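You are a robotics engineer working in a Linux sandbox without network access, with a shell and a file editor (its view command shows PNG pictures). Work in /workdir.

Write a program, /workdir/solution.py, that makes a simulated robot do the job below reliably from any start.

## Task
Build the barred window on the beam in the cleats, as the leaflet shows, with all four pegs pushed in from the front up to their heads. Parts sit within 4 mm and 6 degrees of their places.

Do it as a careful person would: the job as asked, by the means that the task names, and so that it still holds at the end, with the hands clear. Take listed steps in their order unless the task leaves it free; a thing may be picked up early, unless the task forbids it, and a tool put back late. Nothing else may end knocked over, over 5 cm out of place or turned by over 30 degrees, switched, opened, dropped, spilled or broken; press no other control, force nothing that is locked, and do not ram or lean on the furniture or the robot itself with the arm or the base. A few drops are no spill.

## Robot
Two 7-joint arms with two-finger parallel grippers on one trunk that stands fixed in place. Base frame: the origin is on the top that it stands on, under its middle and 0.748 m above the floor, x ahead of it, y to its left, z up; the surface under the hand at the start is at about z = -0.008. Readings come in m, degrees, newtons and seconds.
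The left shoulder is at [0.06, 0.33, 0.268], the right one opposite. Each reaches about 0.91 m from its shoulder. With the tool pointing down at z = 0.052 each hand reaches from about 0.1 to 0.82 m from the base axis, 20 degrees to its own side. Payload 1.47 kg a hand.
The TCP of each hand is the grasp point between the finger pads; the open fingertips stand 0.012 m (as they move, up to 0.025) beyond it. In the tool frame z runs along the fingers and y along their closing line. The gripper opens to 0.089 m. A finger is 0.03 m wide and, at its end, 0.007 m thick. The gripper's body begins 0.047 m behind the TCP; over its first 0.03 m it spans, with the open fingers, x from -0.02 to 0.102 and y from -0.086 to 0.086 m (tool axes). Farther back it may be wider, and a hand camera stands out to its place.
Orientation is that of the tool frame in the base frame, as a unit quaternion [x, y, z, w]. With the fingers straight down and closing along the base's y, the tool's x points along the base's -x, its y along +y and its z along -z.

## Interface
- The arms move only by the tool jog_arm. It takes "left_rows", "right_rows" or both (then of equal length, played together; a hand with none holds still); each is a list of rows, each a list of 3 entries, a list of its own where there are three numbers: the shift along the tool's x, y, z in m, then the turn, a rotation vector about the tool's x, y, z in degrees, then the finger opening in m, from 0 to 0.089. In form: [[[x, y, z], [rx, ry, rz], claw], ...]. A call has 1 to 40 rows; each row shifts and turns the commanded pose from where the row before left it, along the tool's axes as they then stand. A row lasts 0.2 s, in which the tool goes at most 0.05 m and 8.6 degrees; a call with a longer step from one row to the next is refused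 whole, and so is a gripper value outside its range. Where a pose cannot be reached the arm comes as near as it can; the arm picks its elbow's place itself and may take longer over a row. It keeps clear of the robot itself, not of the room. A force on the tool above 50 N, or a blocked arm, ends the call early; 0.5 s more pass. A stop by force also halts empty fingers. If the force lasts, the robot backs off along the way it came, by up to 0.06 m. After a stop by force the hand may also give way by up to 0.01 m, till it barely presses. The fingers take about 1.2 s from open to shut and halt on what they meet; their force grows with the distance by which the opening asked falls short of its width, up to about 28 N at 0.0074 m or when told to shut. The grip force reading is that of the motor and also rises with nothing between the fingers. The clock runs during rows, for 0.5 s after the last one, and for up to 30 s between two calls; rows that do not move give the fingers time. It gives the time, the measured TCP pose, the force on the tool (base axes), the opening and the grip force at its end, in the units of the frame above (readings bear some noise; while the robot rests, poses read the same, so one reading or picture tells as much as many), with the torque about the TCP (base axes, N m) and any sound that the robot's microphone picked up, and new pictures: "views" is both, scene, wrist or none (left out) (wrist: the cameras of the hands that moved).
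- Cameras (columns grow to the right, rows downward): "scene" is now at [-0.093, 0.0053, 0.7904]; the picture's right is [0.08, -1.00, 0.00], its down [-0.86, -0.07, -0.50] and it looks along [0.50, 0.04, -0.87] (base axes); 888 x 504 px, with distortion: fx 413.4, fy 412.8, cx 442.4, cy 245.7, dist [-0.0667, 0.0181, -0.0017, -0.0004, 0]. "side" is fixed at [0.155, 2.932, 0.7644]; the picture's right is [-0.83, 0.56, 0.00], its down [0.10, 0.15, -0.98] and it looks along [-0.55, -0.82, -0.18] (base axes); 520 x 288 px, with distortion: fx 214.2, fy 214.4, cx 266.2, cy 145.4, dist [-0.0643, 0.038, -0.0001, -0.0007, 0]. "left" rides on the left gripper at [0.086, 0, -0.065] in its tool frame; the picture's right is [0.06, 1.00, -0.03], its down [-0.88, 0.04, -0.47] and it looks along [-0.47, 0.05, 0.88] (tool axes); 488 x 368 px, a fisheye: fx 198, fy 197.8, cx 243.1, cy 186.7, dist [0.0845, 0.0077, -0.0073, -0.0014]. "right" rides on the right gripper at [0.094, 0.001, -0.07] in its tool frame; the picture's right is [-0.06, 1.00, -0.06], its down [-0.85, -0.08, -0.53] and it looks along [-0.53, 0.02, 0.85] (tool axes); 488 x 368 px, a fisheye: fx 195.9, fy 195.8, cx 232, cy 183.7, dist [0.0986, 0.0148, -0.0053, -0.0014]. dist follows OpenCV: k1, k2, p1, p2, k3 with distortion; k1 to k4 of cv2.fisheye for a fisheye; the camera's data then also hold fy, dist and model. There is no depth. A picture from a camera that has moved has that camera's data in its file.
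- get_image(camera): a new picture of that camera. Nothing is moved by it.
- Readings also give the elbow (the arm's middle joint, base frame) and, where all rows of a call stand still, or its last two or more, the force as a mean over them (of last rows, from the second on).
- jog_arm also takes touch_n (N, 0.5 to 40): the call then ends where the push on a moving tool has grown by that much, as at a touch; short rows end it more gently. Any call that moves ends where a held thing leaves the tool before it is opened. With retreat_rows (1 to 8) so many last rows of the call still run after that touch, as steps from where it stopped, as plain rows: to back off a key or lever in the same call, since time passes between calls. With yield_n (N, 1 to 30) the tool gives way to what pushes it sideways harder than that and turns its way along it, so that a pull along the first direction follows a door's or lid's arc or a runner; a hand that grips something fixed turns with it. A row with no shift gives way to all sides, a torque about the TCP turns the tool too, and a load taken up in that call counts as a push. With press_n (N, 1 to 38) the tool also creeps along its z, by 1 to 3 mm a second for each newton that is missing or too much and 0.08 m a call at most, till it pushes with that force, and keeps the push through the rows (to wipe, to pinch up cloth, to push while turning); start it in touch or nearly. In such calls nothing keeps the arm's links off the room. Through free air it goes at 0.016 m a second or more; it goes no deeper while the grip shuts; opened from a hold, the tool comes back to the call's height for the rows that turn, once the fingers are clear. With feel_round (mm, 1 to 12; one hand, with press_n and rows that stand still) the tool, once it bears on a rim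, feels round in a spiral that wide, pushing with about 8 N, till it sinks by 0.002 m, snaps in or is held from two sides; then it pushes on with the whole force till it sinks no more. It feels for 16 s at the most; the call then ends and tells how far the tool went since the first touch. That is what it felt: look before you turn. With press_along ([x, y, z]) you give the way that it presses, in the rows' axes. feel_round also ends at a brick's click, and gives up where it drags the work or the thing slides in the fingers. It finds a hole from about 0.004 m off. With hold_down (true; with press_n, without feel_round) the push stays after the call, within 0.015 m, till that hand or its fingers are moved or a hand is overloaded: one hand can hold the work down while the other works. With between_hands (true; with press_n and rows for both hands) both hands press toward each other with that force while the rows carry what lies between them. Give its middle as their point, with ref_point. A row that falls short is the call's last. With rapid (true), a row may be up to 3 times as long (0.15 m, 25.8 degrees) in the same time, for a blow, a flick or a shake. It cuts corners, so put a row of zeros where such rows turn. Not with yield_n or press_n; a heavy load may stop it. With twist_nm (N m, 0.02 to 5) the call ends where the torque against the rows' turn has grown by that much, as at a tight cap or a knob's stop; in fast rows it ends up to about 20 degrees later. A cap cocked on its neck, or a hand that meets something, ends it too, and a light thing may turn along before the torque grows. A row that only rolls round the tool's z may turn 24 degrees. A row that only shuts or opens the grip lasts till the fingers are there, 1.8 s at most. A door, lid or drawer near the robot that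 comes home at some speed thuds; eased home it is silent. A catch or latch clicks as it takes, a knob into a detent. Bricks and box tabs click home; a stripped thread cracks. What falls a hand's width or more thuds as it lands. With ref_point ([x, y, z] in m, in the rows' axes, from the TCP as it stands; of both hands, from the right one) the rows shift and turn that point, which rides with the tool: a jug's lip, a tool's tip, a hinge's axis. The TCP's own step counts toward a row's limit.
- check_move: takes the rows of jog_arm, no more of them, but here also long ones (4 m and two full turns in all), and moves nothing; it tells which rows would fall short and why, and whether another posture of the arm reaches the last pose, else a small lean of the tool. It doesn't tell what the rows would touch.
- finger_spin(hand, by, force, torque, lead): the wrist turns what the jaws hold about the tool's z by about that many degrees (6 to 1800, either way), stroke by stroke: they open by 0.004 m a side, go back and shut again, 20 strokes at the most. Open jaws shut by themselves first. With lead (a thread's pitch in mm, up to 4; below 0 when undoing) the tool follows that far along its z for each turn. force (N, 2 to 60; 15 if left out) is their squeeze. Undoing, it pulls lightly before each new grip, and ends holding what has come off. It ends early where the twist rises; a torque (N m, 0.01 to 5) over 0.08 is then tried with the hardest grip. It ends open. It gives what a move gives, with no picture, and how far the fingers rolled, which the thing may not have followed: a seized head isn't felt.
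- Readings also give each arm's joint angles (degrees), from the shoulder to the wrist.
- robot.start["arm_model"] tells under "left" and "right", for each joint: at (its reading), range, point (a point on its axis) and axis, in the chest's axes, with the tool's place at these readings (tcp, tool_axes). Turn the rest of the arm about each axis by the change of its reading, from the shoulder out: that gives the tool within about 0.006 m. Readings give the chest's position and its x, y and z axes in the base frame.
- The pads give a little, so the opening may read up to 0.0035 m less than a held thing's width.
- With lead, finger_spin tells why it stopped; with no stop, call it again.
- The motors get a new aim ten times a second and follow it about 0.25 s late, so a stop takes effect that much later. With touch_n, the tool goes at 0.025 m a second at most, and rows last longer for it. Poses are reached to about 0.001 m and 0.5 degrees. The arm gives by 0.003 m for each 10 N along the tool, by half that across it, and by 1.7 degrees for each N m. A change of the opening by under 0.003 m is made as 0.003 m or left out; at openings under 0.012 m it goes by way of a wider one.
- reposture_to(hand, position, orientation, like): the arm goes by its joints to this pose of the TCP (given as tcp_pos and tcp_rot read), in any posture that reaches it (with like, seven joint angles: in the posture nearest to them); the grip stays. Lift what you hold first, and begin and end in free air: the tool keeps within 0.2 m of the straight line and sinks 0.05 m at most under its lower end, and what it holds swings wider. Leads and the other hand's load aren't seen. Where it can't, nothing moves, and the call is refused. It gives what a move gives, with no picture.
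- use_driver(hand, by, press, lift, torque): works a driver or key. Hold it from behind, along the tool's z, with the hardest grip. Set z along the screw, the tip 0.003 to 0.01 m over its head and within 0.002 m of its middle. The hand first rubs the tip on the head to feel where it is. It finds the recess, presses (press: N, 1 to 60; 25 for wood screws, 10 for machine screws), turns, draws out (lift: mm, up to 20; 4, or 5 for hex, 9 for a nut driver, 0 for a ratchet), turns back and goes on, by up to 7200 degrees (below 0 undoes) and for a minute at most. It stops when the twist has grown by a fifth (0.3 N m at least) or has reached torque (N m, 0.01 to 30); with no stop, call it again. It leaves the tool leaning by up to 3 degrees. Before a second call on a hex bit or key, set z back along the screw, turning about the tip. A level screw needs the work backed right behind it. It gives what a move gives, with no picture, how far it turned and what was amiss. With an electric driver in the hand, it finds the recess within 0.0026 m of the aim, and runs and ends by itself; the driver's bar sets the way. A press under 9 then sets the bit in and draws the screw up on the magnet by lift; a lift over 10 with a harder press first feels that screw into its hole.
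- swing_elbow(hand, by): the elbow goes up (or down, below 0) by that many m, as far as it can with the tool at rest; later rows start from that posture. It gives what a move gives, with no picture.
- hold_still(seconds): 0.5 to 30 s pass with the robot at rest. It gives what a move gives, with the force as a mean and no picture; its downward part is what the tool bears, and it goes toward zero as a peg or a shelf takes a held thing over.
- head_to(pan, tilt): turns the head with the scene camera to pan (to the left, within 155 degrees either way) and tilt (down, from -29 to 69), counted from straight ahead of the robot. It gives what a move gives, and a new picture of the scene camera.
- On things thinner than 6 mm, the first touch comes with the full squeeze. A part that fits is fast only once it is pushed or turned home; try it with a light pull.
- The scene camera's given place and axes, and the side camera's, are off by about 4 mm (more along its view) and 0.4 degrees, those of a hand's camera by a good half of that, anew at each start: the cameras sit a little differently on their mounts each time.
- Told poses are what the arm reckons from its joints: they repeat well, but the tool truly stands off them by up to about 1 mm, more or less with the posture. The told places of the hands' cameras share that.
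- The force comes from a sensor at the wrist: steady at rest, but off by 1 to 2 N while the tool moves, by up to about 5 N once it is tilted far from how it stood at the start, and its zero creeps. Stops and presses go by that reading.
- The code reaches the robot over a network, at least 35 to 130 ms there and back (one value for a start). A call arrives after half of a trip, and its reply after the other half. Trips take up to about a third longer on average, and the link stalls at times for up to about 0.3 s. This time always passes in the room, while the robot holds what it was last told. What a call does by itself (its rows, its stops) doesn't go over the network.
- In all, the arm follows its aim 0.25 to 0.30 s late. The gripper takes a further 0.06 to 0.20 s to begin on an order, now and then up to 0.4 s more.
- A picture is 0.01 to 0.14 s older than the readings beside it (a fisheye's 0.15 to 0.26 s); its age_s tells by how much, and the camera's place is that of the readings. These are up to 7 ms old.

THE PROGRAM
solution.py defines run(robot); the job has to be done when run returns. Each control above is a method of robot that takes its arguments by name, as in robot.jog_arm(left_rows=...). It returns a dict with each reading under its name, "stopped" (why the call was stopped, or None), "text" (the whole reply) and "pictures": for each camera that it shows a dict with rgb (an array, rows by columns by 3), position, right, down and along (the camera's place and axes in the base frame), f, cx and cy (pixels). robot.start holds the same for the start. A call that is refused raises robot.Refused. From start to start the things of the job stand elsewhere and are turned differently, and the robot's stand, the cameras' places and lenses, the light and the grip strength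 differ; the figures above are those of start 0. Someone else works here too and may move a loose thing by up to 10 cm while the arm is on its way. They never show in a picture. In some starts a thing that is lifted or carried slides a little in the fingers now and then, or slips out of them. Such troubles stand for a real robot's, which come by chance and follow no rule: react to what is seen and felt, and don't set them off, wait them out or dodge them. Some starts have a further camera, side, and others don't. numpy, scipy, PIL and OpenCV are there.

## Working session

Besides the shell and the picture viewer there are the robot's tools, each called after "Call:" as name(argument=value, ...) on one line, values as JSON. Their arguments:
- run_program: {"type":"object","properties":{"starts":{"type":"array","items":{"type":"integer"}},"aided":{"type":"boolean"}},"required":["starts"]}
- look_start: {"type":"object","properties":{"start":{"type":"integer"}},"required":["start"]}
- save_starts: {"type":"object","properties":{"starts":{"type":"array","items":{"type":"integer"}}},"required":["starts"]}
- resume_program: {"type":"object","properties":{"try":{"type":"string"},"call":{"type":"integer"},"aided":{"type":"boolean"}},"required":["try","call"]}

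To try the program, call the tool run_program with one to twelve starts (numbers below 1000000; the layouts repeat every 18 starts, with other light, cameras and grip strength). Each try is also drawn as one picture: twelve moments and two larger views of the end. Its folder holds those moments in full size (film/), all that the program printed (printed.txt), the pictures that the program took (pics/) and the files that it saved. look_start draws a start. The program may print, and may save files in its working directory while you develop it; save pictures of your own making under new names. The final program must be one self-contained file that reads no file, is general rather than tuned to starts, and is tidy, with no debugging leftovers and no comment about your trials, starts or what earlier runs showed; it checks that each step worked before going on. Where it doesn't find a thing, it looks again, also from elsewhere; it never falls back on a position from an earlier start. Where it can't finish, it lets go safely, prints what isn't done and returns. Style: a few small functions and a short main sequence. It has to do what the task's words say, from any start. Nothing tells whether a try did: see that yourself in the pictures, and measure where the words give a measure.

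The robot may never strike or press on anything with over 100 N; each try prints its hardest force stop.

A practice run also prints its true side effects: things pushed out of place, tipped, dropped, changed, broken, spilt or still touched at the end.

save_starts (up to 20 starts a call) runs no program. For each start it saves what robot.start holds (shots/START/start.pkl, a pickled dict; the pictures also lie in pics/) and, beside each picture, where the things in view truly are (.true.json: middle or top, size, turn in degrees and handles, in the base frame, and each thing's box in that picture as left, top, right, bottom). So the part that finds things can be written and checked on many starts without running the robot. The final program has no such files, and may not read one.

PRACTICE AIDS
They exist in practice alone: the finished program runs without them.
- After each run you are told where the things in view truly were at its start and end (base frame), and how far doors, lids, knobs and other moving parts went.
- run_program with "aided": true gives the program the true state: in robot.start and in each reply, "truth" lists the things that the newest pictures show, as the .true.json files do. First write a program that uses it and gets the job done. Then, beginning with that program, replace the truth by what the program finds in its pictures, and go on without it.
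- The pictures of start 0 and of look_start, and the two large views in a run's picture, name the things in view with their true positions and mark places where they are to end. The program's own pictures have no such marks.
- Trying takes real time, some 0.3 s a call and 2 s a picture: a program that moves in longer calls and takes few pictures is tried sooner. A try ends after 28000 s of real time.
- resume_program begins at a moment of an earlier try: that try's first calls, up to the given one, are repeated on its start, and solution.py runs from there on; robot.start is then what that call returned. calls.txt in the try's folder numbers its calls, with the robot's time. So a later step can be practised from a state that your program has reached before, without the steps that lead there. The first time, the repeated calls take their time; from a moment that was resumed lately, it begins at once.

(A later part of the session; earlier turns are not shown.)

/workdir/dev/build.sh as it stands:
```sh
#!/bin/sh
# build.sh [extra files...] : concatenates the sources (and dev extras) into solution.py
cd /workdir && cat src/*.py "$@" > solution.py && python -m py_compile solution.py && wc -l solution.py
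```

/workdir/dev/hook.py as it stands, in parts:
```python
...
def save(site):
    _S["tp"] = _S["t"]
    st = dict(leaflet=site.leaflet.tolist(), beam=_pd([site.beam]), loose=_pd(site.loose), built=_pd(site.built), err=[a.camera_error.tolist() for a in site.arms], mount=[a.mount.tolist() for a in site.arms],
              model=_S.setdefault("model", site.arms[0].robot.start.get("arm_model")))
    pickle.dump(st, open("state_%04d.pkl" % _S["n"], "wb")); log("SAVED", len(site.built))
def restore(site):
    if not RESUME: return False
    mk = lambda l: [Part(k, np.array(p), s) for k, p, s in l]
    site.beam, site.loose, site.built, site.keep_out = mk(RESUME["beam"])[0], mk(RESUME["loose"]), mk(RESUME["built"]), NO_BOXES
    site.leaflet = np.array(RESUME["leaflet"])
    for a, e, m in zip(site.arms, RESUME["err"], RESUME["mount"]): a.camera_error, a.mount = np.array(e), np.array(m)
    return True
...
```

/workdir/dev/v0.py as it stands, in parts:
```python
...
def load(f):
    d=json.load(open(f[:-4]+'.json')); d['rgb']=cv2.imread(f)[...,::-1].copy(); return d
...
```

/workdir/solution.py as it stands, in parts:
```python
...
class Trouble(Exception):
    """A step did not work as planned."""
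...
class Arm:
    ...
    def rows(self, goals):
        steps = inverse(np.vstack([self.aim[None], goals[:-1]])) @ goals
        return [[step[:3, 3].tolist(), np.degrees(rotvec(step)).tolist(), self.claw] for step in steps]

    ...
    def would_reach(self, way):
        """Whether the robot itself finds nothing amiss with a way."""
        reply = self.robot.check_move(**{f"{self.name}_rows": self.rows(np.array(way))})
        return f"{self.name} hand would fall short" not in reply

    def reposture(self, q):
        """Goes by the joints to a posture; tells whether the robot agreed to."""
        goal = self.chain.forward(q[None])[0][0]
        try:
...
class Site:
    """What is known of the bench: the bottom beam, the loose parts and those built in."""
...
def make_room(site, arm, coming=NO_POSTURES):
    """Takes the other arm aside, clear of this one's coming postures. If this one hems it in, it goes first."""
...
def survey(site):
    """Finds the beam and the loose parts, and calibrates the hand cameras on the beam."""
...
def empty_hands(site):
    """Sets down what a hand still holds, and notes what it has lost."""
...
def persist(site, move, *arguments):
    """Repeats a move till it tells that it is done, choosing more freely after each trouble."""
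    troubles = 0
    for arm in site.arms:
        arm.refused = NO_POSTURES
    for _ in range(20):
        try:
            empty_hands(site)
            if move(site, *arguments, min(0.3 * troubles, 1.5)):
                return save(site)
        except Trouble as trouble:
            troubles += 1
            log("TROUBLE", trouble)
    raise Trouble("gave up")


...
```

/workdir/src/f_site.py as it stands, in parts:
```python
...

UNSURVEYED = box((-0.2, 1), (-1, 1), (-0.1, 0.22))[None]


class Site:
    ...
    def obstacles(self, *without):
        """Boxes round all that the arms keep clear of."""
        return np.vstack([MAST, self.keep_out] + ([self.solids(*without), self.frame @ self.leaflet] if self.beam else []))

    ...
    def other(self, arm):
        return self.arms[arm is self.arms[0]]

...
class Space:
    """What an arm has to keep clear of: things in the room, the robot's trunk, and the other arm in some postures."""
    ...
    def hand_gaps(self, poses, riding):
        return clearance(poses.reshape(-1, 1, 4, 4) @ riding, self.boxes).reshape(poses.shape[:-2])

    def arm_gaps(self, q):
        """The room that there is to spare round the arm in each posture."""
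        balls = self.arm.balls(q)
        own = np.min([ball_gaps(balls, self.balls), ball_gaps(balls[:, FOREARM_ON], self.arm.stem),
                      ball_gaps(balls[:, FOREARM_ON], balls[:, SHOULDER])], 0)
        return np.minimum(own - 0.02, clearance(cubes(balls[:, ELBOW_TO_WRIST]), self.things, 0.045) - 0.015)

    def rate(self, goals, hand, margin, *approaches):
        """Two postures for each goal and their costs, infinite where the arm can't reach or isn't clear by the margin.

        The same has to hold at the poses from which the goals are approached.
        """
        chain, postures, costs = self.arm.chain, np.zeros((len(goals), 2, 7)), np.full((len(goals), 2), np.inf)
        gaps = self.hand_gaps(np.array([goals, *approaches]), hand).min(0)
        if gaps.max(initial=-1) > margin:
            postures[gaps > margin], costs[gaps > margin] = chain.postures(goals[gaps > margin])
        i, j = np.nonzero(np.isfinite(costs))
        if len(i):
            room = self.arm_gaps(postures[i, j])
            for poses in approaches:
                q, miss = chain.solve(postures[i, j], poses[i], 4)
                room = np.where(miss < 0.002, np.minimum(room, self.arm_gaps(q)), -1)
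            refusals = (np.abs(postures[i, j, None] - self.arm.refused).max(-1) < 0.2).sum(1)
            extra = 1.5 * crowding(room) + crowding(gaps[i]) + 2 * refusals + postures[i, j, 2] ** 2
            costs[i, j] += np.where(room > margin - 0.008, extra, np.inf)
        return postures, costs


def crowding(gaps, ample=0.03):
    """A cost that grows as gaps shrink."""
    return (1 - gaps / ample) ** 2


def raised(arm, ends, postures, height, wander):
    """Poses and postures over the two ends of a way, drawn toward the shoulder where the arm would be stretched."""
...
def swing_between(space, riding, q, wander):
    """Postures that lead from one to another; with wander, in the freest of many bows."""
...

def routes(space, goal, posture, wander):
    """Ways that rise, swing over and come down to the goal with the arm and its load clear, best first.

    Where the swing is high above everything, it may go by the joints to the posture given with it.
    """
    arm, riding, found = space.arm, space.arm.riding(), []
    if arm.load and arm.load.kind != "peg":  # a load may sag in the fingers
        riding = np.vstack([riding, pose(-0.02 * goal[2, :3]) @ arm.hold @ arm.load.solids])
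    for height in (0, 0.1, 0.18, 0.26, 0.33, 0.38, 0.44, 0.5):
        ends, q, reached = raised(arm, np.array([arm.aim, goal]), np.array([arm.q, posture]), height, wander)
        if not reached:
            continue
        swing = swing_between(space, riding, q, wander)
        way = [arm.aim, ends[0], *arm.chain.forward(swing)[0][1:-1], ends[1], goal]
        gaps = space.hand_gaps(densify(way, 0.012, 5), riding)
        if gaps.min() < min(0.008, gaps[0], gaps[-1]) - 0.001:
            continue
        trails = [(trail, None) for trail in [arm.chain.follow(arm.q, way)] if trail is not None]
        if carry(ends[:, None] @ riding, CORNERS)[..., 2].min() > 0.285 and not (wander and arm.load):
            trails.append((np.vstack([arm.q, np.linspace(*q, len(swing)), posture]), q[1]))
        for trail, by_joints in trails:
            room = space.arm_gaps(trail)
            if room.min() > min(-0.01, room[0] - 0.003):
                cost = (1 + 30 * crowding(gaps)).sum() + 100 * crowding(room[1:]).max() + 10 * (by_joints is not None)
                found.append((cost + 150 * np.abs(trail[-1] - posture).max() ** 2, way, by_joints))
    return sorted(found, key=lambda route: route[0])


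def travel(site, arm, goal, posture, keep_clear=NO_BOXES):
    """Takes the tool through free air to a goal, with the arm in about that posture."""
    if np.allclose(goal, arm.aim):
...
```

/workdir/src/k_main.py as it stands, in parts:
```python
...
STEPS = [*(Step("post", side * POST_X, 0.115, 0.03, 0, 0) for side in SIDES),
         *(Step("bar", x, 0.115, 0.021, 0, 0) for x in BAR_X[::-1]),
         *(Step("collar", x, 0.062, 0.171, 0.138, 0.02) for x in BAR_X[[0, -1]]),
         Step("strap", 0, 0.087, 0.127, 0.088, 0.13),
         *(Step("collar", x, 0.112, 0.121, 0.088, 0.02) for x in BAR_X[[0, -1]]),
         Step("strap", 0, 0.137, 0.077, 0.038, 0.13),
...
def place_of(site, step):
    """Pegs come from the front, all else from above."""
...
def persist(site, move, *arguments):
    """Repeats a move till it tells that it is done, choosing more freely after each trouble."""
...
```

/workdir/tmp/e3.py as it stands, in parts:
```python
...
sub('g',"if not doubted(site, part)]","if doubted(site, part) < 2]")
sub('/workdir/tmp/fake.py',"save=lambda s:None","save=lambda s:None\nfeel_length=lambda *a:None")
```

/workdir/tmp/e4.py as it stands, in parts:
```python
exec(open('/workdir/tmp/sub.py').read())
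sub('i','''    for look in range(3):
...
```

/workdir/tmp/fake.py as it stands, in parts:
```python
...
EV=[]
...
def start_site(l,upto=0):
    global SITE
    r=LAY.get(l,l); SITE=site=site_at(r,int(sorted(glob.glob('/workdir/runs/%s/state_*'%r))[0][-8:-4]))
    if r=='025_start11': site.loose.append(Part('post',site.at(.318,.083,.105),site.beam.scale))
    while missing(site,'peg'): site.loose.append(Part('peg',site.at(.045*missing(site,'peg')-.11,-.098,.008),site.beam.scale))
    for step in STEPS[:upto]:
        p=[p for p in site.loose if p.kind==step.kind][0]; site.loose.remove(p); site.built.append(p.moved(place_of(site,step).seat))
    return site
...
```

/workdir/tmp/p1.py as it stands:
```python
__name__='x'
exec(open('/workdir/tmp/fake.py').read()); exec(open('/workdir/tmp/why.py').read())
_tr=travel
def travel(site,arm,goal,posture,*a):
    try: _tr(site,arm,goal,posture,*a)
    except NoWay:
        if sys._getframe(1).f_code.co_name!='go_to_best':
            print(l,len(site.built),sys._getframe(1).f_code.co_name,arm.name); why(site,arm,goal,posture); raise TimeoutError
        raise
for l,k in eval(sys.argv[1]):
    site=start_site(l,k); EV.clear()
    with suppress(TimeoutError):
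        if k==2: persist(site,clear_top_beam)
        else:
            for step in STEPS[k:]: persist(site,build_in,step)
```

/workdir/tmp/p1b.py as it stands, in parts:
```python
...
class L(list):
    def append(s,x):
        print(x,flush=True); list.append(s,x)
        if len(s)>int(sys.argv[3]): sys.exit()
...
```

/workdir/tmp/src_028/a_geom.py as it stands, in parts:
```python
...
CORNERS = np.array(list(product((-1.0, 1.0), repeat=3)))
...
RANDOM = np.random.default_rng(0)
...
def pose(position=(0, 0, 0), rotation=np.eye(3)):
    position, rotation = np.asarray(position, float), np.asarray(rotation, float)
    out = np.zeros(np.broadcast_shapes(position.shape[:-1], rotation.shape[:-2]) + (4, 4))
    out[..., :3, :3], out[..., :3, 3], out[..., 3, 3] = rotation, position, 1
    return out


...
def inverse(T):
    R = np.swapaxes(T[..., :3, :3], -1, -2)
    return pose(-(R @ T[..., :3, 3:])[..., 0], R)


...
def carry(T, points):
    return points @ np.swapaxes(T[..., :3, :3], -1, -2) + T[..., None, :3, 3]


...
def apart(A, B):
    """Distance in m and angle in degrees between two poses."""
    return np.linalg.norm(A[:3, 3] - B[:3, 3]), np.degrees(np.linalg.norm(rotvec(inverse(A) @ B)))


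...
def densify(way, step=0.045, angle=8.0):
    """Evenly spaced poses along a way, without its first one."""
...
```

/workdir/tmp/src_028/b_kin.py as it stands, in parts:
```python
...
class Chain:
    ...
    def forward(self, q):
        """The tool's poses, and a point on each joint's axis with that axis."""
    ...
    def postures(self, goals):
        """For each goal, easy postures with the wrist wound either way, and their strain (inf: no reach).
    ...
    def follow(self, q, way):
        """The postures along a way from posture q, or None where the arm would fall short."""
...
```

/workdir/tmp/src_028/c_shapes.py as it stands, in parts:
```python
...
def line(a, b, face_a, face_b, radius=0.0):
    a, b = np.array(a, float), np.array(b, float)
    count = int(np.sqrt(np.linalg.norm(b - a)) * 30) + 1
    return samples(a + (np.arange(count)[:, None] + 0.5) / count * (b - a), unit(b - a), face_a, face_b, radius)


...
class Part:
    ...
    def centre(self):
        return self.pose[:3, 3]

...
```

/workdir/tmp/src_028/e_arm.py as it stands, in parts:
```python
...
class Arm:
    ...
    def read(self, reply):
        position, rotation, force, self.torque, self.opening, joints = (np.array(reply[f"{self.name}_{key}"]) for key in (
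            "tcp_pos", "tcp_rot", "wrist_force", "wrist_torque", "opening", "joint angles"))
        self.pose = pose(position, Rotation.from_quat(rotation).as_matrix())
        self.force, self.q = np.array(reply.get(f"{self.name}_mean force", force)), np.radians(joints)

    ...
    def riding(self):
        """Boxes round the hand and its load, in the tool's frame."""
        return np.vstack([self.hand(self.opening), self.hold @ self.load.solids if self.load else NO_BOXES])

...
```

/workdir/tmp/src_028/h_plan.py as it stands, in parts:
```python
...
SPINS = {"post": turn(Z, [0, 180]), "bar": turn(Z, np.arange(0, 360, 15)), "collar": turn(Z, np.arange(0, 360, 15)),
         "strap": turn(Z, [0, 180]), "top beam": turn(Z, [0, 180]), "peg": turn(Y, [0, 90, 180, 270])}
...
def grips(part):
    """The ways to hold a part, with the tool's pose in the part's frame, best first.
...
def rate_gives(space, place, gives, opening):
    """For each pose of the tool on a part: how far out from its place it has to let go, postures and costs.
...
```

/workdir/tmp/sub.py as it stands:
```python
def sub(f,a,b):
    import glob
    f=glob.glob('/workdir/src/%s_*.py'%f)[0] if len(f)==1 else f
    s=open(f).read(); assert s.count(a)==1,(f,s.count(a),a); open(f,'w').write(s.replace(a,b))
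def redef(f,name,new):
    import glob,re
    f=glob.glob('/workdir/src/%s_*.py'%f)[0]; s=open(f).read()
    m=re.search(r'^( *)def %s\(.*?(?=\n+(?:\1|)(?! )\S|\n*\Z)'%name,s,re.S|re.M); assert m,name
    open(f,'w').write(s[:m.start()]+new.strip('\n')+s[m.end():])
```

```bash
cd /workdir && cat src/d_vision.py
```

```text
# ---------------------------------------------------------------- seeing

TINT_SPREAD = np.array([0.4, 0.06, 0.2])
NEAR, FAR = (3, 2, 1.5, 1.5), (6, 4, 3, 2, 1.5, 1.5)  # pixels within which edges are paired, round by round
BREEDING = (  # survivors, children of each, their scatter in m, edge map, edge samples
    (1000, 1, 0, 0, 24), (300, 10, 0.008, 0, 40), (120, 20, 0.007, 0, 60), (60, 30, 0.006, 0, 80),
    (30, 40, 0.005, 0, 100), (20, 50, 0.003, 0, 150), (10, 60, 0.0015, 1, 300))


class View:
    """A picture of a hand camera, with the boxes of the hands that stand in it."""

    def __init__(self, picture, arm, hands):
        self.picture, self.arm, self.hands = picture, arm, hands
        self.told = camera_pose(picture)
        smooth = cv2.GaussianBlur(picture["rgb"].astype(np.float32), (0, 0), 0.7)
        self.image = smooth + 1.5 * cv2.GaussianBlur(smooth - smooth.mean(2, keepdims=True), (0, 0), 0.7)
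        tints = np.log(smooth + 4) @ np.float32([[1 / 3, 1, 0], [1 / 3, -1, 1], [1 / 3, 0, -1]])
        self.tints = tints - np.median(tints[20:-140:4, 60:-60:4], (0, 1))

    @property
    def eye(self):
        return self.told @ twist(self.arm.camera_error)

    def pixels(self, local):
        """Where points given in the camera's frame appear, and whether they are in the picture."""
        lens, (k1, k2, k3, k4) = self.picture, map(float, self.picture["dist"])
        off_axis = np.sqrt(local[..., 0] ** 2 + local[..., 1] ** 2) + 1e-9
        angle = np.arctan2(off_axis, local[..., 2])
        square = angle * angle
        gain = angle * (1 + square * (k1 + square * (k2 + square * (k3 + square * k4)))) / off_axis
        u, v = lens["f"] * gain * local[..., 0] + lens["cx"], lens["fy"] * gain * local[..., 1] + lens["cy"]
        rows, columns = self.image.shape[:2]
        return np.stack([u, v], -1), (angle < 1.12) & (u > 4) & (v > 4) & (u < columns - 5) & (v < rows - 5)

    def project(self, points):
        return self.pixels(carry(inverse(self.eye), points))

    @cached_property
    def edge_maps(self):
        """How well an edge of each of eight directions stands out near each pixel: coarse, then fine."""
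        dx, dy = (cv2.Sobel(self.image, -1, k, 1 - k, ksize=1) for k in (1, 0))
        light = cv2.blur(self.image.mean(2), (7, 7)) + 15
        xx, xy, yy = (dx * dx).sum(2), (dx * dy).sum(2), (dy * dy).sum(2)
        strength, doubled = np.clip(np.sqrt(xx + yy) / light / 0.3 - 0.25, 0, 1), np.arctan2(-2 * xy, yy - xx)
        maps = np.dstack([strength * np.clip(2 * np.cos(doubled - k * np.pi / 4) - 0.8, 0, 1) for k in range(8)])
        near = [cv2.GaussianBlur(cv2.dilate(maps, np.ones((3, 3))), (0, 0), 2), cv2.GaussianBlur(maps, (0, 0), 0.7)]
        return np.array([100 * (level - cv2.blur(level, (25, 25))) for level in near]).astype(np.int8)

    def scores(self, edges, poses, level):
        """How well the edge samples lie on the picture's edges, for many poses."""
        local, edges = (inverse(self.eye) @ poses)[:, :3].astype(np.float32), edges.astype(np.float32)
        points, tangents, face_a, face_b = (
            np.moveaxis(np.moveaxis(local[..., :3], 1, 0) @ edges[:, k:k + 3].T, 0, -1) for k in (0, 3, 6, 9))
        points += local[:, None, :, 3]
        sight = -unit(points)
        facing = np.maximum((face_a * sight).sum(-1), (face_b * sight).sum(-1)) > 0.12
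        if edges[:, 12].any():
            points, facing = points + edges[:, 12:] * unit(np.cross(tangents, sight)), facing | (edges[:, 12] != 0)
        uv, inside = self.pixels(points)
        run, seen = self.pixels(points + 0.001 * tangents)[0] - uv, inside & facing
        direction = np.rint(np.arctan2(run[..., 1], run[..., 0]) * (8 / np.pi)).astype(int) & 7
        u, v = (np.rint(uv[..., k] * seen).astype(int) for k in (0, 1))
        return (self.edge_maps[level][v, u, direction] * seen).sum(1) / (facing.sum(1) + 3) / 100

    def likeness(self, part, poses):
        """How much of the part, in each pose, covers pixels of its own tint rather than the bench's."""
        uv, inside = self.project(carry(poses, part.spine(9)))
        u, v = (np.rint(uv[..., k] * inside).astype(int) for k in (0, 1))
        tint = np.array(TINTS[part.kind])
        return (inside * (1 + np.tanh((self.tints[v, u] - 0.6 * tint) @ (tint / TINT_SPREAD ** 2) / 2)) / 2).mean(-1)

    def sees(self, points, screens):
        return self.project(points)[1] & ~hidden(self.eye[:3, 3], points, np.vstack([self.hands, screens]), 0.01)

    def match(self, part, eye, cores, reach):
        """Pairs the part's visible edge samples with picture edges up to reach pixels off.

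        Gives the points, each one's offset in pixels, that offset's slope in space, and the edge's strength.
        """
        edges, own_eye = part.edges, (inverse(part.pose) @ eye)[:3, 3]
        sight = unit(own_eye - edges[:, :3])
        facing = np.maximum((edges[:, 6:9] * sight).sum(1), (edges[:, 9:12] * sight).sum(1)) > 0.12
        points = carry(part.pose, edges[:, :3] + edges[:, 12:] * unit(np.cross(edges[:, 3:6], sight)))
        uv, inside = self.pixels(carry(inverse(eye), points))
        seen = (inside & (facing | (edges[:, 12] != 0)) & (np.abs((edges[:, 3:6] * sight).sum(1)) < 0.97)
                & ~hidden(eye[:3, 3], points, np.vstack([cores, self.hands])))
        points, uv, tangents = points[seen], uv[seen], edges[seen, 3:6] @ part.pose[:3, :3].T
        if not seen.any():
            return points, np.zeros(0), points, np.zeros(0)
        flow = (self.pixels(carry(inverse(eye), points[:, None] + 1e-5 * np.eye(3)))[0] - uv[:, None]) / 1e-5
        along = unit((tangents[:, None] @ flow)[:, 0])
        across, steps = along[:, ::-1] * (1, -1), np.arange(-reach - 1, reach + 1.1, 0.5)
        lines = uv[:, None] + steps[:, None] * across[:, None]
        colours = sum(cv2.remap(self.image, (lines + k * along[:, None]).astype(np.float32), None, cv2.INTER_CUBIC)
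                      for k in (-1, 0, 1)) / 3
        change = np.linalg.norm(colours[:, 2:] - colours[:, :-2], axis=2) / (colours.mean((1, 2))[:, None] + 15)
        before, here, after = change[:, :-2], change[:, 1:-1], change[:, 2:]
        peaks = np.where((here >= before) & (here >= after), np.minimum(here / 0.2, 1.5), 0)
        pick = np.arange(len(uv)), np.argmax(peaks * np.exp(-(steps[2:-2] / reach) ** 2), 1)
        offsets = steps[2:-2][pick[1]] + ((before - after) / np.minimum(before - 2 * here + after, -1e-6))[pick] / 4
        return points, offsets, (flow @ across[..., None])[..., 0], np.clip(2 * peaks[pick] - 0.4, 0, 1)


def camera_pose(picture):
    return tidy(pose(picture["position"], np.column_stack([picture["right"], picture["down"], picture["along"]])))


def levers(frame, points, slopes):
    """How offsets change when the points are shifted along and turned about the frame's axes."""
    return np.hstack([slopes @ frame[:3, :3], np.cross(points - frame[:3, 3], slopes) @ frame[:3, :3]])


def spread(mm, degrees):
    return np.r_[np.broadcast_to(mm, 3) / 1000, np.radians(np.broadcast_to(degrees, 3))] + 1e-7


def fit(free, views, others=(), reaches=NEAR, calibrate=False, sway=1.0, evidence=0):
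    """Moves parts onto the pictures' edges by least squares; gives the share of each one's edges that is seen.

    free lists (part, frame, spread): how far the part may shift along and turn about that frame's axes.
    Each view may be off its told place, the more so with sway. To calibrate is to fit the kit's scale
    and the hand cameras' mounting errors too. A share is taken of at least evidence edge samples.
    """
    arms = list({view.arm.name: view.arm for view in views}.values()) if calibrate else []
    sigma = np.array([item[2] for item in free] + [sway * spread(0.4, 0.07)] * len(views)
                     + [spread(2.5, 0.3)] * len(arms) + [[0.05 if calibrate else 1e-7] * 6])
    state = np.zeros_like(sigma)
    for k, arm in enumerate(arms, len(free) + len(views)):
        state[k] = arm.camera_error
    first = [(part.pose, part.scale) for part, _, _ in free]
    for reach in reaches:
        cores = np.vstack([part.cores() for part in [item[0] for item in free] + list(others)])
        found = []
        for (i, (part, frame, _)), (j, view) in product(enumerate(free), enumerate(views, len(free))):
            eye = view.eye @ twist(state[j])
            points, offsets, slopes, strengths = view.match(part, eye, cores, reach)
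            J = np.zeros((len(points),) + state.shape)
            J[:, i], J[:, j] = levers(frame, points, slopes), -levers(eye, points, slopes)
            J[:, -1, 0] = ((points - part.centre) * slopes).sum(1)
            if calibrate:
                J[:, len(free) + len(views) + arms.index(view.arm)] = J[:, j]
            found.append((J.reshape(len(J), state.size), offsets, strengths, np.full(len(J), i)))
        J, offsets, strengths, owner = map(np.concatenate, zip(*found))
        misses = offsets
        for _ in range(5):
            weighted = J.T * strengths / (1 + (4 * misses / reach) ** 2) / 0.5 ** 2
            step = np.linalg.solve(weighted @ J + np.diag(sigma.ravel() ** -2),
                                   weighted @ offsets - (state / sigma ** 2).ravel())
            misses = offsets - J @ step
        state += step.reshape(state.shape)
        for (part, frame, _), (at, scale), change in zip(free, first, state):
            part.pose, part.scale = tidy(frame @ twist(change) @ inverse(frame) @ at), scale * (1 + state[-1, 0])
        for k, arm in enumerate(arms, len(free) + len(views)):
            arm.camera_error = state[k].copy()
    hits = strengths * (np.abs(misses) < 0.8)
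    return [hits[owner == i].sum() / max((owner == i).sum() + 5, evidence) for i in range(len(free))]


def spot_beam(view, height=0.043, grain=0.0015):
    """The best match in a view for the beam's row of dark holes, as (score, beam)."""
    grid = np.stack(np.meshgrid(np.arange(0.05, 0.7, grain), np.arange(-0.7, 0.7, grain), [height], indexing="ij"), -1)
    uv, inside = view.project(grid[:, :, 0])
    flat = np.log(np.abs(cv2.remap(view.image[..., 0], uv.astype(np.float32), None, cv2.INTER_LINEAR)) + 8)
    dark = cv2.GaussianBlur(cv2.morphologyEx(flat, cv2.MORPH_BLACKHAT, np.ones((17, 17))), (0, 0), 2.5) * inside
    blobs = np.argwhere((dark == cv2.dilate(dark, np.ones((13, 13)))) & (dark > 0.2))
    blobs = blobs[np.argsort(-dark[tuple(blobs.T)])[:400]]
    run = (blobs[None] - blobs[:, None]) / np.ptp(BAR_X)
    i, j = np.nonzero((np.abs(np.linalg.norm(run, axis=2) * grain - 0.96) < 0.13) & (run[..., 1] < 0))
    if not len(i):
        return 0, None
    middle, run = (blobs[i] + blobs[j]) / 2, run[i, j]

    def shade(xs, y=0.0):
        at = middle[:, None] + np.array(xs)[:, None] * run[:, None] + y * (run[:, ::-1] * (1, -1))[:, None]
        return cv2.remap(flat, at[..., ::-1].astype(np.float32), None, cv2.INTER_LINEAR)

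    holes = np.r_[BAR_X, -POST_X, POST_X]
    around = np.min([shade(holes + 0.021), shade(holes - 0.021), shade(holes, 0.016), shade(holes, -0.016)], 0)
    scores = np.clip(around - shade(holes), -0.3, 0.6).mean(1)
    k = np.argmax(scores)
    scale = np.linalg.norm(run[k]) * grain
    at = shift(*(grid[0, 0, 0, :2] + middle[k] * grain), height - 0.04 * scale)
    return scores[k], Part("beam", at @ turn(Z, np.degrees(np.arctan2(run[k, 1], run[k, 0]))), scale)


def ground(points, solids, highest=0.07):
    """The height of the topmost thing under each point, leaving out things that are higher than that."""
    heights, corners = np.full((1000, 1000), -1, np.float32), carry(solids, CORNERS)
    for solid in sorted(corners[corners[..., 2].max(1) < highest], key=lambda solid: solid[:, 2].max()):
        cv2.fillConvexPoly(heights, cv2.convexHull(np.int32(solid[:, :2] * 400 + 500)), solid[:, 2].max())
    cells = np.clip(np.int32(points * 400 + 500), 0, 999)
    return heights[cells[..., 1], cells[..., 0]]


def resting_poses(part, spots, solids, fallen):
    """Random poses in which a part might stand, lie or lean over these spots; a fallen one also steeply or high up."""
    rests = RANDOM.choice(RESTS[part.kind] + [turn(X, 90), turn(X, 180)] * fallen, len(spots))
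    tilts = RANDOM.uniform(-25, 25, len(spots)) * RANDOM.choice([0, 0, 0.25, 1] + [2.5] * fallen, len(spots))
    poses = pose(spots * (1, 1, 0)) @ turn(Z, RANDOM.uniform(0, 360, len(spots))) @ turn(Y, tilts) @ rests
    spine, foot = carry(poses, part.spine(21)), carry(poses, part.corners)[..., 2].min(1)
    under = np.where(RANDOM.random((len(spots), 1)) < 0.2 * fallen, ground(spine, solids, 0.25), ground(spine, solids))
    poses[:, 2, 3] = (under - spine[..., 2]).max(1) + spine[..., 2].min(1) - foot
    return poses


def best_views(views, points, screens, count):
    """Weights of the nearest views that show each point."""
    weights = np.array([view.sees(points, screens) / (0.6 + (np.linalg.norm(points - view.eye[:3, 3], axis=1) / 0.4) ** 2)
                        for view in views])
    return weights * (np.argsort(np.argsort(-weights, 0), 0) < count)


def search(part, poses, views, solids):
    """Breeds the guessed poses of a part toward those that the views support; gives the best distinct ones."""
    extent = part.corners.max(0)
    scatter = np.r_[1 + 30 * extent, 1 / np.sqrt((extent ** 2).sum() - extent ** 2)]
    for survivors, children, noise, level, count in BREEDING:
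        shape = len(poses), children, 6
        steps = RANDOM.normal(0, noise, shape) * scatter * (RANDOM.random(shape) < 0.4)
        steps[:, 0] = 0
        centres, brood = poses[:, :3, 3], poses[:, None] @ twist(steps)
        edges, totals = RANDOM.permutation(part.edges)[:count], np.zeros(brood.shape[:2])
        weights = best_views(views, centres, solids if children > 1 else NO_BOXES, 4 + 2 * level)
        for view, weight in zip(views, weights):
            if weight.any():
                tried = brood[weight > 0].reshape(-1, 4, 4)
                scores = view.scores(edges, tried, level) + 0.3 * view.likeness(part, tried)
                totals[weight > 0] += weight[weight > 0, None] * scores.reshape(-1, children)
        order = np.argsort(-totals.max(1) / (weights.sum(0) + 0.5))
        poses = brood[order, totals.argmax(1)[order]]
        cells = np.hstack([np.floor(poses[:, :3, 3] / (0.01 + extent.max() / 10)), np.abs(poses[:, 2, :3]) > 0.7])
        poses = poses[np.sort(np.unique(cells, axis=0, return_index=True)[1])[:2 * survivors]]
        poses = poses[clearance(poses[:, None] @ part.solids, solids, 0.0) > -0.004 - noise][:survivors]
    return [Part(part.kind, at, part.scale) for at in poses]


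def confirm(part, views, others, freedom, **options):
    """Fits a part in the views that show it best; tells how sure it is that the part is there."""
    weights = best_views(views, part.centre[None], np.vstack([other.cores() for other in others]), 6)[:, 0]
    views = [view for view, weight in zip(views, weights) if weight]
    if not views:
        return 0
    support = fit([(part, *freedom)], views, others, **options)[0]
    return support * (0.5 + 0.5 * np.mean([view.likeness(part, part.pose) for view in views]))
```

```bash
cd /workdir && cat > tmp/why.py <<'EOF'
def why(site,arm,goal,posture):
    space=Space(site,arm,site.obstacles(),site.other(arm).q[None]); riding=arm.riding()
    f=lambda *a:print(' '.join(' '.join(map(str,a)).split()).replace('. ',' '))
    f('from',np.degrees(arm.q).round(),arm.aim[:3,3].round(2),'z',arm.aim[:3,2].round(1),'to',np.degrees(posture).round(),goal[:3,3].round(2),'z',goal[:3,2].round(1))
    for height in (0,0.18,0.26,0.33,0.44):
        ends,q,reached=raised(arm,np.array([arm.aim,goal]),np.array([arm.q,posture]),height,0)
        swing=np.linspace(*q,int(np.abs(q[1]-q[0]).max()/0.4)+2)
        way=[arm.aim,ends[0],*arm.chain.forward(swing)[0][1:-1],ends[1],goal]; D=densify(way,0.012,5)
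        gaps=space.hand_gaps(D,riding); k=gaps.argmin()
        t=arm.chain.follow(arm.q,way); r=None if t is None else space.arm_gaps(t); n=len(way)
        while t is None and n>2: n-=1; t=arm.chain.follow(arm.q,way[:n])
        f(' ',height,'' if reached else 'UNREACHED','gap %.0f (%.0f,%.0f) at %d/%d'%(1000*gaps.min(),1000*gaps[0],1000*gaps[-1],k,len(gaps)),'room %.0f at %d/%d'%(1000*r.min(),r.argmin(),len(r)) if r is not None else 'fails in rise' if t is None else 'fails after %d/%d'%(n,len(way)), '' if t is None else np.degrees(t[-1]).round())
EOF
export OMP_NUM_THREADS=1; (timeout 550 python tmp/p1.py "[(4,15),(9,15)]" > tmp/o1.txt 2>&1 & timeout 550 python tmp/p1.py "[(7,15),(17,15)]" > tmp/o2.txt 2>&1; wait); cat tmp/o1.txt tmp/o2.txt; python - <<'EOF'
import pickle,numpy as np
d=pickle.load(open('/workdir/shots/0/start.pkl','rb'));print(d['arm_model']['left']['range'],d['arm_model']['right']['range']); print(np.round(d['arm_model']['left']['point'],3).tolist())
EOF
grep -h "check" runs/028_start58/log.txt | sed 's/[0-9.]\+/N/g' | cut -c1-260 | sort | uniq -c | sort -rn | head -8
```

```text
4 15 bring left
from [ 58 -15 -17 174 112 37 -159.] [0.21 0.07 0.07] z [-0 -0.8 -0.6] to [ -27 4 1 158 47 64 -163.] [0.25 0.3 0.05] z [-0.1 -0.8 -0.6]
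0 gap -39 (16,7) at 17/26 room -1 at 5/11 [ 22 -0 -52 163 43 64 -165.]
0.18 UNREACHED gap -19 (16,7) at 26/44 fails in rise
0.26 gap 0 (16,7) at 45/58 fails in rise
0.33 gap 0 (16,7) at 56/69 fails in rise
0.44 gap 0 (16,7) at 73/86 fails in rise
9 16 bring right
from [-31 -55 0 145 9 82 136.] [ 0.29 -0.42 0.33] z [ 0.2 0 -1 ] to [-18 -24 -2 177 19 18 129.] [ 0.29 -0.42 0.06] z [ 0.2 0 -1 ]
0 gap -25 (30,9) at 10/30 fails after 4/6 [-23 -39 3 168 21 42 127.]
0.18 gap 2 (30,9) at 7/26 fails after 4/5 [-30 -56 1 169 11 58 133.]
0.26 gap 9 (30,9) at 6/24 fails after 3/4 [-31 -58 1 157 9 72 134.]
0.33 gap 9 (30,9) at 7/25 room -6 at 8/9 [-50 -34 38 178 56 32 103.]
0.44 gap 9 (30,9) at 25/43 room -6 at 12/13 [-50 -34 37 178 55 32 103.]
7 16 press_home right
from [ 150 -34 -35 106 -28 163 -172.] [ 0.17 -0.22 0.49] z [ 0.4 -0.8 -0.5] to [ 66 6 1 167 -49 66 -167.] [ 0.2 -0.29 0.04] z [ 0.4 -0.8 -0.5]
0 gap -3 (30,5) at 17/49 room 10 at 14/16 [ 130 9 -52 169 -35 62 -172.]
0.18 gap 5 (30,5) at 41/42 room 10 at 10/14 [ 172 -33 -105 165 -60 91 -149.]
0.26 gap 5 (30,5) at 41/42 room 9 at 9/13 [ 170 -36 -105 164 -62 94 -147.]
0.33 gap 5 (30,5) at 41/42 room 8 at 8/12 [ 170 -37 -105 164 -62 95 -147.]
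0.44 gap 5 (30,5) at 42/43 room 8 at 9/13 [ 169 -39 -104 164 -62 96 -146.]
17 15 bring left
from [ -52 23 -14 164 -129 -50 -11.] [0.23 0.3 0.07] z [ 0.3 -0.7 -0.6] to [ -55 12 7 143 29 72 -164.] [0.25 0.42 0.05] z [-0.1 -0.8 -0.6]
0 gap -65 (17,7) at 33/55 fails after 4/10 [-59 19 -3 158 -90 -13 -50.]
0.18 gap -40 (17,7) at 19/94 fails after 4/11 [ -40 -8 -18 158 -101 -25 -23.]
0.26 gap -6 (17,7) at 26/120 fails after 9/12 [-172 -42 90 114 -150 -71 25.]
0.33 gap -0 (17,7) at 128/141 fails after 10/13 [-171 -34 88 105 -155 -80 36.]
0.44 gap -0 (17,7) at 156/169 fails after 8/13 [-156 -25 75 72 -157 -57 88.]
[[-175.0, 175.0], [-116.0, 118.0], [-175.0, 175.0], [-3.0, 181.0], [-175.0, 175.0], [-95.0, 178.0], [-175.0, 175.0]] [[-175.0, 175.0], [-116.0, 118.0], [-175.0, 175.0], [-3.0, 181.0], [-175.0, 175.0], [-95.0, 178.0], [-175.0, 175.0]]
[[0.06, 0.33, 0.0], [0.06, 0.33, 0.0], [0.012, 0.378, 0.285], [0.052, 0.346, 0.297], [0.325, 0.125, 0.309], [0.325, 0.125, 0.309], [0.384, 0.077, 0.212]]
      1 [N Ns] check right ['right hand would fall short: row N, N, N (row N: the arm would meet the other arm; short by N m and N degrees; another posture of the arm reaches the last pose)']
      1 [N Ns] check right ['every row is in reach']
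      1 [N Ns] check right ["right hand would fall short: row N, N, N, N, N (row N: the arm would meet the robot's body; short by N m and N degrees; another posture of the arm reaches the last pose)"]
      1 [N Ns] check left ["left hand would fall short: row N, N, N, N, N (row N: the arm would meet the robot's body; short by N m and N degrees; another posture of the arm reaches the last pose)"]
```

```bash
cd /workdir && cat > tmp/p2.py <<'EOF'
__name__='x'
exec(open('/workdir/tmp/fake.py').read())
f=lambda *a:print(' '.join(' '.join(map(str,a)).split()).replace('. ',' ').replace('0.','.'),flush=True)
for l in map(int,sys.argv[1:]):
    site=start_site(l,15)
    f('LAYOUT',l,site.beam.centre.round(2),'yaw',np.degrees(np.arctan2(site.beam.pose[1,1],site.beam.pose[0,1])).round(),'pegs',[p.centre[:2].round(2).tolist() for p in site.loose if p.kind=='peg'])
    part=[p for p in site.loose if p.kind=='peg'][0]
    for step in STEPS[15:17]:
        place=place_of(site,step); f(' seat',place.seat[:3,3].round(2))
        for arm in site.arms:
            space=Space(site,arm,site.obstacles(part)); res=[]
            for g in grips(part):
                if g.penalty>2.6 or abs(g.askew[0,2])>0 or g.opening-g.width<0.01: continue
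                gives=SPINS['peg']@g.tool; o,q,c=rate_gives(space,place,gives,g.width); i,j=np.unravel_index(c.argmin(),c.shape)
                if np.isfinite(c[i,j]): res.append((c[i,j]+g.penalty,(inverse(site.beam.pose)@place.seat@gives[i])[:3,2].round(1),np.degrees(q[i,j]).round()))
            for r in sorted(res,key=lambda r:r[0])[:1]: f('  give',arm.name,'%.1f'%r[0],*r[1:])
EOF
export OMP_NUM_THREADS=1; (python tmp/p2.py 1 4 7 8 > tmp/o1.txt 2>&1 & python tmp/p2.py 9 14 17 > tmp/o2.txt 2>&1; wait); cat tmp/o1.txt tmp/o2.txt
```

```text
LAYOUT 1 [.28 .17 0 ] yaw 1.0 pegs [[.18, .12], [.17, .06], [.18, .26], [.2, .17]]
seat [.24 .32 .03]
give left 4.1 [ .8 -0 -.6] [ -46 -3 -3 165 35 66 -167.]
seat [.25 .01 .03]
give left 4.3 [-.8 0 -.6] [ 88 41 -18 98 -4 92 161.]
give right 3.5 [-.8 0 -.6] [ 40 31 -11 166 -55 -66 -13.]
LAYOUT 4 [.31 .11 0 ] yaw -8.0 pegs [[.23, .17], [.23, .09], [.21, .04], [.23, .21]]
seat [.3 .27 .03]
give left 3.1 [ .8 -0 -.6] [ -27 3 1 158 46 64 -163.]
seat [ .26 -.04 .03]
give left 5.2 [-.8 -0 -.6] [ 91 47 -19 88 -7 94 155.]
give right 3.9 [-.8 -0 -.6] [ 42 -7 1 171 131 40 -164.]
LAYOUT 7 [ .3 -.16 .01] yaw -6.0 pegs [[.23, -.05], [.19, -.25], [.21, -.16], [.22, -.11]]
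seat [.29 .01 .03]
give left 1.5 [ 0 .3 -.9] [ 60 0 0 154 -50 21 -8.]
give right 1.8 [ 0 .2 -1 ] [ 64 3 -0 148 -26 27 -87.]
seat [ .25 -.31 .03]
give right 4.8 [-.8 0 -.6] [ -43 -6 -5 168 41 64 -165.]
LAYOUT 8 [.33 .21 .01] yaw -1.0 pegs [[.24, .24], [.23, .3], [.24, .2], [.23, .13]]
seat [.31 .37 .03]
give left 3.1 [ .8 -0 -.6] [ -50 9 4 149 34 70 -163.]
seat [.3 .05 .03]
give left 1.5 [ 0 .3 -.9] [ 54 -5 2 159 -50 21 -8.]
give right 1.5 [ 0 .3 -.9] [ 67 9 -2 141 -41 28 -77.]
LAYOUT 9 [ .35 -.24 .01] yaw 13.0 pegs [[.23, -.2], [.26, -.26], [.27, -.36], [.26, -.3]]
seat [ .28 -.09 .03]
give left 1.5 [ 0 .3 -.9] [ 74 16 -2 130 -33 37 -67.]
give right 1.8 [ 0 .3 -.9] [ 45 -15 4 170 -54 13 -92.]
seat [ .35 -.41 .03]
give right 3.0 [-.8 -0 -.6] [ -52 20 11 131 25 75 -16.]
LAYOUT 14 [.29 .1 0 ] yaw 7.0 pegs [[.19, .19], [.21, .01], [.19, .12], [.22, .04]]
seat [.24 .25 .02]
give left 3.9 [ 0 .2 -1 ] [ 72 -15 -9 171 145 -24 103.]
give right 2.9 [ 0 .2 -1 ] [ 81 34 -3 102 -15 41 -96.]
seat [ .28 -.05 .02]
give left 1.4 [ 0 .3 -.9] [ 71 12 -2 139 -39 31 -69.]
give right 1.5 [ 0 .3 -.9] [ 53 -6 2 162 -57 17 -79.]
LAYOUT 17 [.32 .24 .01] yaw -4.0 pegs [[.24, .34], [.22, .24], [.24, .28], [.23, .18]]
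seat [.3 .4 .03]
give left 3.1 [ .8 -0 -.6] [ -55 12 7 144 29 72 -164.]
seat [.28 .09 .03]
give left 1.6 [ 0 .3 -.9] [ 49 -13 3 169 -52 18 -83.]
give right 1.4 [ 0 .3 -.9] [ 74 15 -3 132 -36 33 -74.]
```

```bash
cd /workdir && cat tmp/sub.py && cat > tmp/e5.py <<'EOF'
exec(open('/workdir/tmp/sub.py').read())
redef('f','routes','''def routes(space, goal, posture, wander):
    """Ways that rise, cross over and come down to the goal with the arm and its load clear, best first.

    They cross in a swing or in a straight line. A swing high above everything may go by the joints, to the
    posture given with it.
    """
    arm, riding, found = space.arm, space.arm.riding(), []
    if arm.load and arm.load.kind != "peg":  # a load may sag in the fingers
        riding = np.vstack([riding, pose(-0.02 * goal[2, :3]) @ arm.hold @ arm.load.solids])
    for height in (0, 0.1, 0.18, 0.26, 0.33, 0.38, 0.44, 0.5):
        ends, q, reached = raised(arm, np.array([arm.aim, goal]), np.array([arm.q, posture]), height, wander)
        if not reached:
            continue
        swing = swing_between(space, riding, q, wander)
        high = carry(ends[:, None] @ riding, CORNERS)[..., 2].min() > 0.285 and not (wander and arm.load)
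        for crossing in [swing] + [q] * int(len(swing) > 2 and apart(*ends)[1] < 60):
            way = [arm.aim, ends[0], *arm.chain.forward(crossing)[0][1:-1], ends[1], goal]
            gaps = space.hand_gaps(densify(way, 0.012, 5), riding)
            if gaps.min() < min(0.008, gaps[0], gaps[-1]) - 0.001:
                continue
            trails = [(trail, None) for trail in [arm.chain.follow(arm.q, way)] if trail is not None]
            if high and crossing is swing:
                trails.append((np.vstack([arm.q, np.linspace(*q, len(swing)), posture]), q[1]))
            for trail, by_joints in trails:
                room = space.arm_gaps(trail)
                if room.min() > min(-0.01, room[0] - 0.003):
                    cost = (1 + 30 * crowding(gaps)).sum() + 100 * crowding(room[1:]).max() + 10 * (by_joints is not None)
                    found.append((cost + 150 * np.abs(trail[-1] - posture).max() ** 2, way, by_joints))
    return sorted(found, key=lambda route: route[0])
''')
sub('f','''            extra = 1.5 * crowding(room) + crowding(gaps[i]) + 2 * refusals + postures[i, j, 2] ** 2
''','''            cramped = postures[i, j, 2] ** 2 + (np.maximum(0, postures[i, j, 3] - FOLDED) / 0.12) ** 2
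            extra = 1.5 * crowding(room) + crowding(gaps[i]) + 2 * refusals + cramped
''')
sub('f','''(-0.1, 0.22))[None]
''','''(-0.1, 0.22))[None]
FOLDED = np.radians(166)  # an elbow bent farther than this leaves the hand little freedom
''')
EOF
python tmp/e5.py; dev/build.sh dev/hook.py; export OMP_NUM_THREADS=1; (K=15 timeout 570 python tmp/fake.py 4 9 8 14 > tmp/o1.txt 2>&1 & K=15 timeout 570 python tmp/fake.py 7 17 1 > tmp/o2.txt 2>&1; wait); cat tmp/o1.txt tmp/o2.txt
```

```text
def sub(f,a,b):
    import glob
    f=glob.glob('/workdir/src/%s_*.py'%f)[0] if len(f)==1 else f
    s=open(f).read(); assert s.count(a)==1,(f,s.count(a),a); open(f,'w').write(s.replace(a,b))
def redef(f,name,new):
    import glob,re
    f=glob.glob('/workdir/src/%s_*.py'%f)[0]; s=open(f).read()
    m=re.search(r'^( *)def %s\(.*?(?=\n+(?:\1|)(?! )\S|\n*\Z)'%name,s,re.S|re.M); assert m,name
    open(f,'w').write(s[:m.start()]+new.strip('\n')+s[m.end():])
1855 solution.py
4 n=4: | 15pe L6.8(54,52,g1.9)~6 | 16pe R6.1(51,52,g1.3) NR | 17pe L2.4(13,12) NL NL NL NL NL NL NL NL | 18pe R2.4(11,12)x 82s
9 n=4: | 15pe L3.2(11,12) NRxx STOP !the fingers missed a peg L3.3(12,12)xx | 16pe R7.1(19,20)stop R4.2(52,52,g1.3)~6 NLxx NLx | 17pe L2.5(12,12) STOP !the fingers missed a peg L2.4(12,12)xx | 18pe R3.9(15,0)xxx 84s
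8 n=4: | 15pe L6.9(50,52,g1.3)~12 NR~4 NR | 16pe R2.7(22,20)x | 17pe L3.7(14,12) | 18pe R3.1(13,12) NR !there is no free way R3.9(1,0)~7 NR !there is no free way R4.6(12,0) 64s
14 n=4: | 15pe R3.9(12,12) NL~6 NL | 16pe R4.3(1,0)stop R2.5(20,20)xx | 17pe R2.8(4,0) NR !there is no free way L3.0(4,0) | 18pe R2.5(1,0) rx NL 65s
7 n=4: | 15pe L2.7(18,20) NRxx | 16pe R7.3(52,52,g1.3)~8 | 18pe L4.5(26,25,g2.2) NRx NR NR NR NR 74s
17 n=4: | 15pe L4.9(50,52,g1.3)~8 NR~5 NRxxxx NR~5 NR~8 NR | 16pe R3.7(13,12) | 17pe L4.1(17,12)~5 | 18pe R2.6(1,0)xx NL NL NL NL NLx NR 105s
1 n=4: | 15pe R11.1(26,25,g2.2)stop L7.2(52,52,g1.3)xxx NRxxxx NR~11 | 16pe R4.5(52,52,g1.3) | 17pe R3.4(14,0) | 18pe R2.1(10,12)xxx NR 63s
```

```bash
cd /workdir && cat > tmp/p1.py <<'EOF'
__name__='x'
exec(open('/workdir/tmp/fake.py').read()); exec(open('/workdir/tmp/why.py').read())
_tr=travel; seen=set()
def travel(site,arm,goal,posture,*a):
    try: _tr(site,arm,goal,posture,*a)
    except NoWay:
        key=(l,len(site.built),sys._getframe(1).f_code.co_name)
        if key[:2] in WANT and key not in seen:
            seen.add(key); st=RANDOM.bit_generator.state
            print(key,sys._getframe(3).f_code.co_name,arm.name,'other',np.degrees(site.other(arm).q[:4]).round(),site.other(arm).aim[:3,3].round(2)); why(site,arm,goal,posture); RANDOM.bit_generator.state=st
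        raise
WANT=eval(sys.argv[1])
for l in map(int,sys.argv[2:]):
    site=start_site(l,15)
    for step in STEPS[15:]:
        EV.clear()
        with suppress(TimeoutError): persist(site,build_in,step)
EOF
export OMP_NUM_THREADS=1; (timeout 550 python tmp/p1.py "[(4,17),(8,18),(14,17)]" 4 9 8 14 > tmp/o1.txt 2>&1 & timeout 550 python tmp/p1.py "[(7,18),(17,15)]" 7 17 > tmp/o2.txt 2>&1; wait); cat tmp/o1.txt tmp/o2.txt
```

```text
(4, 17, 'go_to_best') look_at left other [ 86.  21.  -3. 106.] [0.26 0.27 0.2 ]
from [-120 14 -0 77 0 90 60.] [-0.21 0.8 0.37] z [ 0 -0 -1.] to [ 56 -61 -25 143 -25 88 -154.] [0.31 0.28 0.32] z [ 0.1 -0 -1 ]
0 gap 26 (30,26) at 91/92 room -82 at 29/43 [ 30 -54 -11 144 -10 81 -172.]
0.18 gap 26 (30,26) at 91/92 room -82 at 29/43 [ 30 -54 -11 144 -10 81 -172.]
0.26 gap 26 (30,26) at 91/92 room -82 at 29/43 [ 30 -54 -11 144 -10 81 -172.]
0.33 gap 26 (30,26) at 91/92 room -82 at 30/43 [ 30 -54 -11 144 -10 81 -171.]
0.44 gap 26 (30,26) at 108/109 room -77 at 33/46 [ 31 -54 -12 144 -11 81 -171.]
(8, 18, 'take') carry_out right other [ 18. -96. -21. 112.] [-0.09  0.59  0.37]
from [ 76 12 -5 120 10 1 -9.] [0.28 0.28 0.26] z [ 0.2 0.7 -0.7] to [ 81 44 -3 89 -14 42 72.] [0.22 0.3 0.07] z [ 0.2 0.1 -1 ]
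0 gap -4 (9,13) at 18/22 room 4 at 10/11 [100 44 -27 89 9 45 57.]
0.18 gap -6 (9,13) at 21/27 room 5 at 12/13 [ 97 43 -24 89 6 45 59.]
0.26 gap -6 (9,13) at 28/33 room 6 at 13/14 [ 96 42 -22 89 4 45 60.]
0.33 gap -6 (14,13) at 39/44 room 8 at 16/17 [ 92 42 -17 89 -0 45 63.]
0.44 gap -5 (13,13) at 59/62 room 13 at 18/19 [ 87 41 -11 89 -7 45 66.]
(14, 17, 'take') carry_out right other [ 18. -96. -21. 112.] [-0.09  0.59  0.37]
from [ 27 -9 -13 160 48 52 -142.] [ 0.28 -0.15 0.08] z [-0.3 0.6 -0.8] to [ 66 8 0 146 -7 24 -13.] [0.22 0.03 0.07] z [ 0.1 0 -1 ]
0 gap -57 (26,5) at 12/24 room 30 at 0/12 [ 47 2 20 146 -7 30 -13.]
0.18 gap -31 (30,5) at 19/41 room 30 at 0/15 [ 23 3 43 146 -10 30 -11.]
0.26 gap -8 (30,5) at 43/53 room 30 at 0/17 [ 17 4 50 146 -11 30 -10.]
0.33 gap -8 (30,5) at 54/64 room 30 at 0/21 [ 15 4 52 146 -11 30 -10.]
0.44 gap -8 (30,5) at 72/82 room 30 at 0/25 [ 20 3 46 146 -10 30 -10.]
(7, 18, 'go_to_best') look_at right other [76. 28. -3. 69.] [ 0.27 -0.29  0.31]
from [ 70 -29 16 163 -28 105 74.] [ 0.19 -0.29 0.21] z [ 0.4 -0.8 -0.4] to [-49 -67 -3 148 22 93 106.] [ 0.24 -0.41 0.35] z [ 0.4 0.2 -0.9]
0 gap -97 (-10,26) at 21/44 room -108 at 8/21 [ -4 -77 -21 149 -4 86 141.]
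0.18 gap -97 (-10,26) at 21/44 room -108 at 8/21 [ -4 -77 -21 149 -4 86 141.]
0.26 gap -105 (-7,26) at 25/48 room -108 at 8/21 [ -4 -77 -20 149 -4 86 141.]
0.33 gap -99 (-5,26) at 28/52 room -101 at 10/23 [ -5 -77 -20 149 -4 86 140.]
0.44 gap -99 (-6,26) at 29/68 room -89 at 8/26 [ -6 -76 -20 149 -3 86 139.]
(17, 15, 'go_to_best') make_room right other [-66.  -2.  -3. 155.] [0.23 0.46 0.08]
from [ 89 30 -4 120 -117 49 152.] [0.23 0.26 0.08] z [ 0.7 0.6 -0.4] to [ -7 -34 5 124 3 90 57.] [ 0.36 -0.33 0.37] z [-0 0 -1.]
0 gap -54 (25,30) at 22/77 room -111 at 20/23 [ 55 -45 -33 123 -23 96 87.]
0.18 gap -35 (25,30) at 15/79 room -114 at 20/23 [ 57 -46 -34 123 -24 97 89.]
0.26 gap 23 (25,30) at 16/83 room -109 at 22/25 [ 58 -46 -35 123 -24 97 89.]
0.33 gap 25 (25,30) at 0/86 room -107 at 22/25 [ 58 -46 -35 123 -24 97 89.]
0.44 gap 8 (25,30) at 29/101 room -114 at 25/28 [ 58 -46 -35 123 -24 97 89.]
```

```bash
cd /workdir && cat > tmp/e6.py <<'EOF'
exec(open('/workdir/tmp/sub.py').read())
sub('e','''        reply = self.robot.check_move(**{f"{self.name}_rows": self.rows(np.array(way))})
        return f"{self.name} hand would fall short" not in reply
''','''        try:
            reply = self.robot.check_move(**{f"{self.name}_rows": self.rows(np.array(way))})
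        except self.robot.Refused:
            return False
        return f"{self.name} hand would fall short" not in reply
''')
redef('k','run','''def withdraw(site):
    """Sets down what the hands still hold and takes them clear of the work."""
    for _ in range(4):
        with suppress(Trouble):
            empty_hands(site)
            for arm in site.arms:
                make_room(site, arm)
            return
    print("Not done: the hands could not be taken clear.")


def run(robot):
    site = Site(robot)
    try:
        if not restore(site):
            survey(site)
            save(site)
        for step in STEPS[len(site.built):]:
            if step.kind == "bar":
                persist(site, clear_top_beam)
            persist(site, build_in, step)
    except Trouble as trouble:
        print(f"Not done ({trouble}):", ", ".join(step.kind for step in STEPS[len(site.built):]))
    if site.beam:
        withdraw(site)
''')
sub('k','raise Trouble("gave up")','raise Trouble("a step kept failing")')
EOF
python tmp/e6.py; dev/build.sh dev/hook.py; (cd tmp; python ../solution.py); cp -r src tmp/src_029
```

```text
1871 solution.py
```

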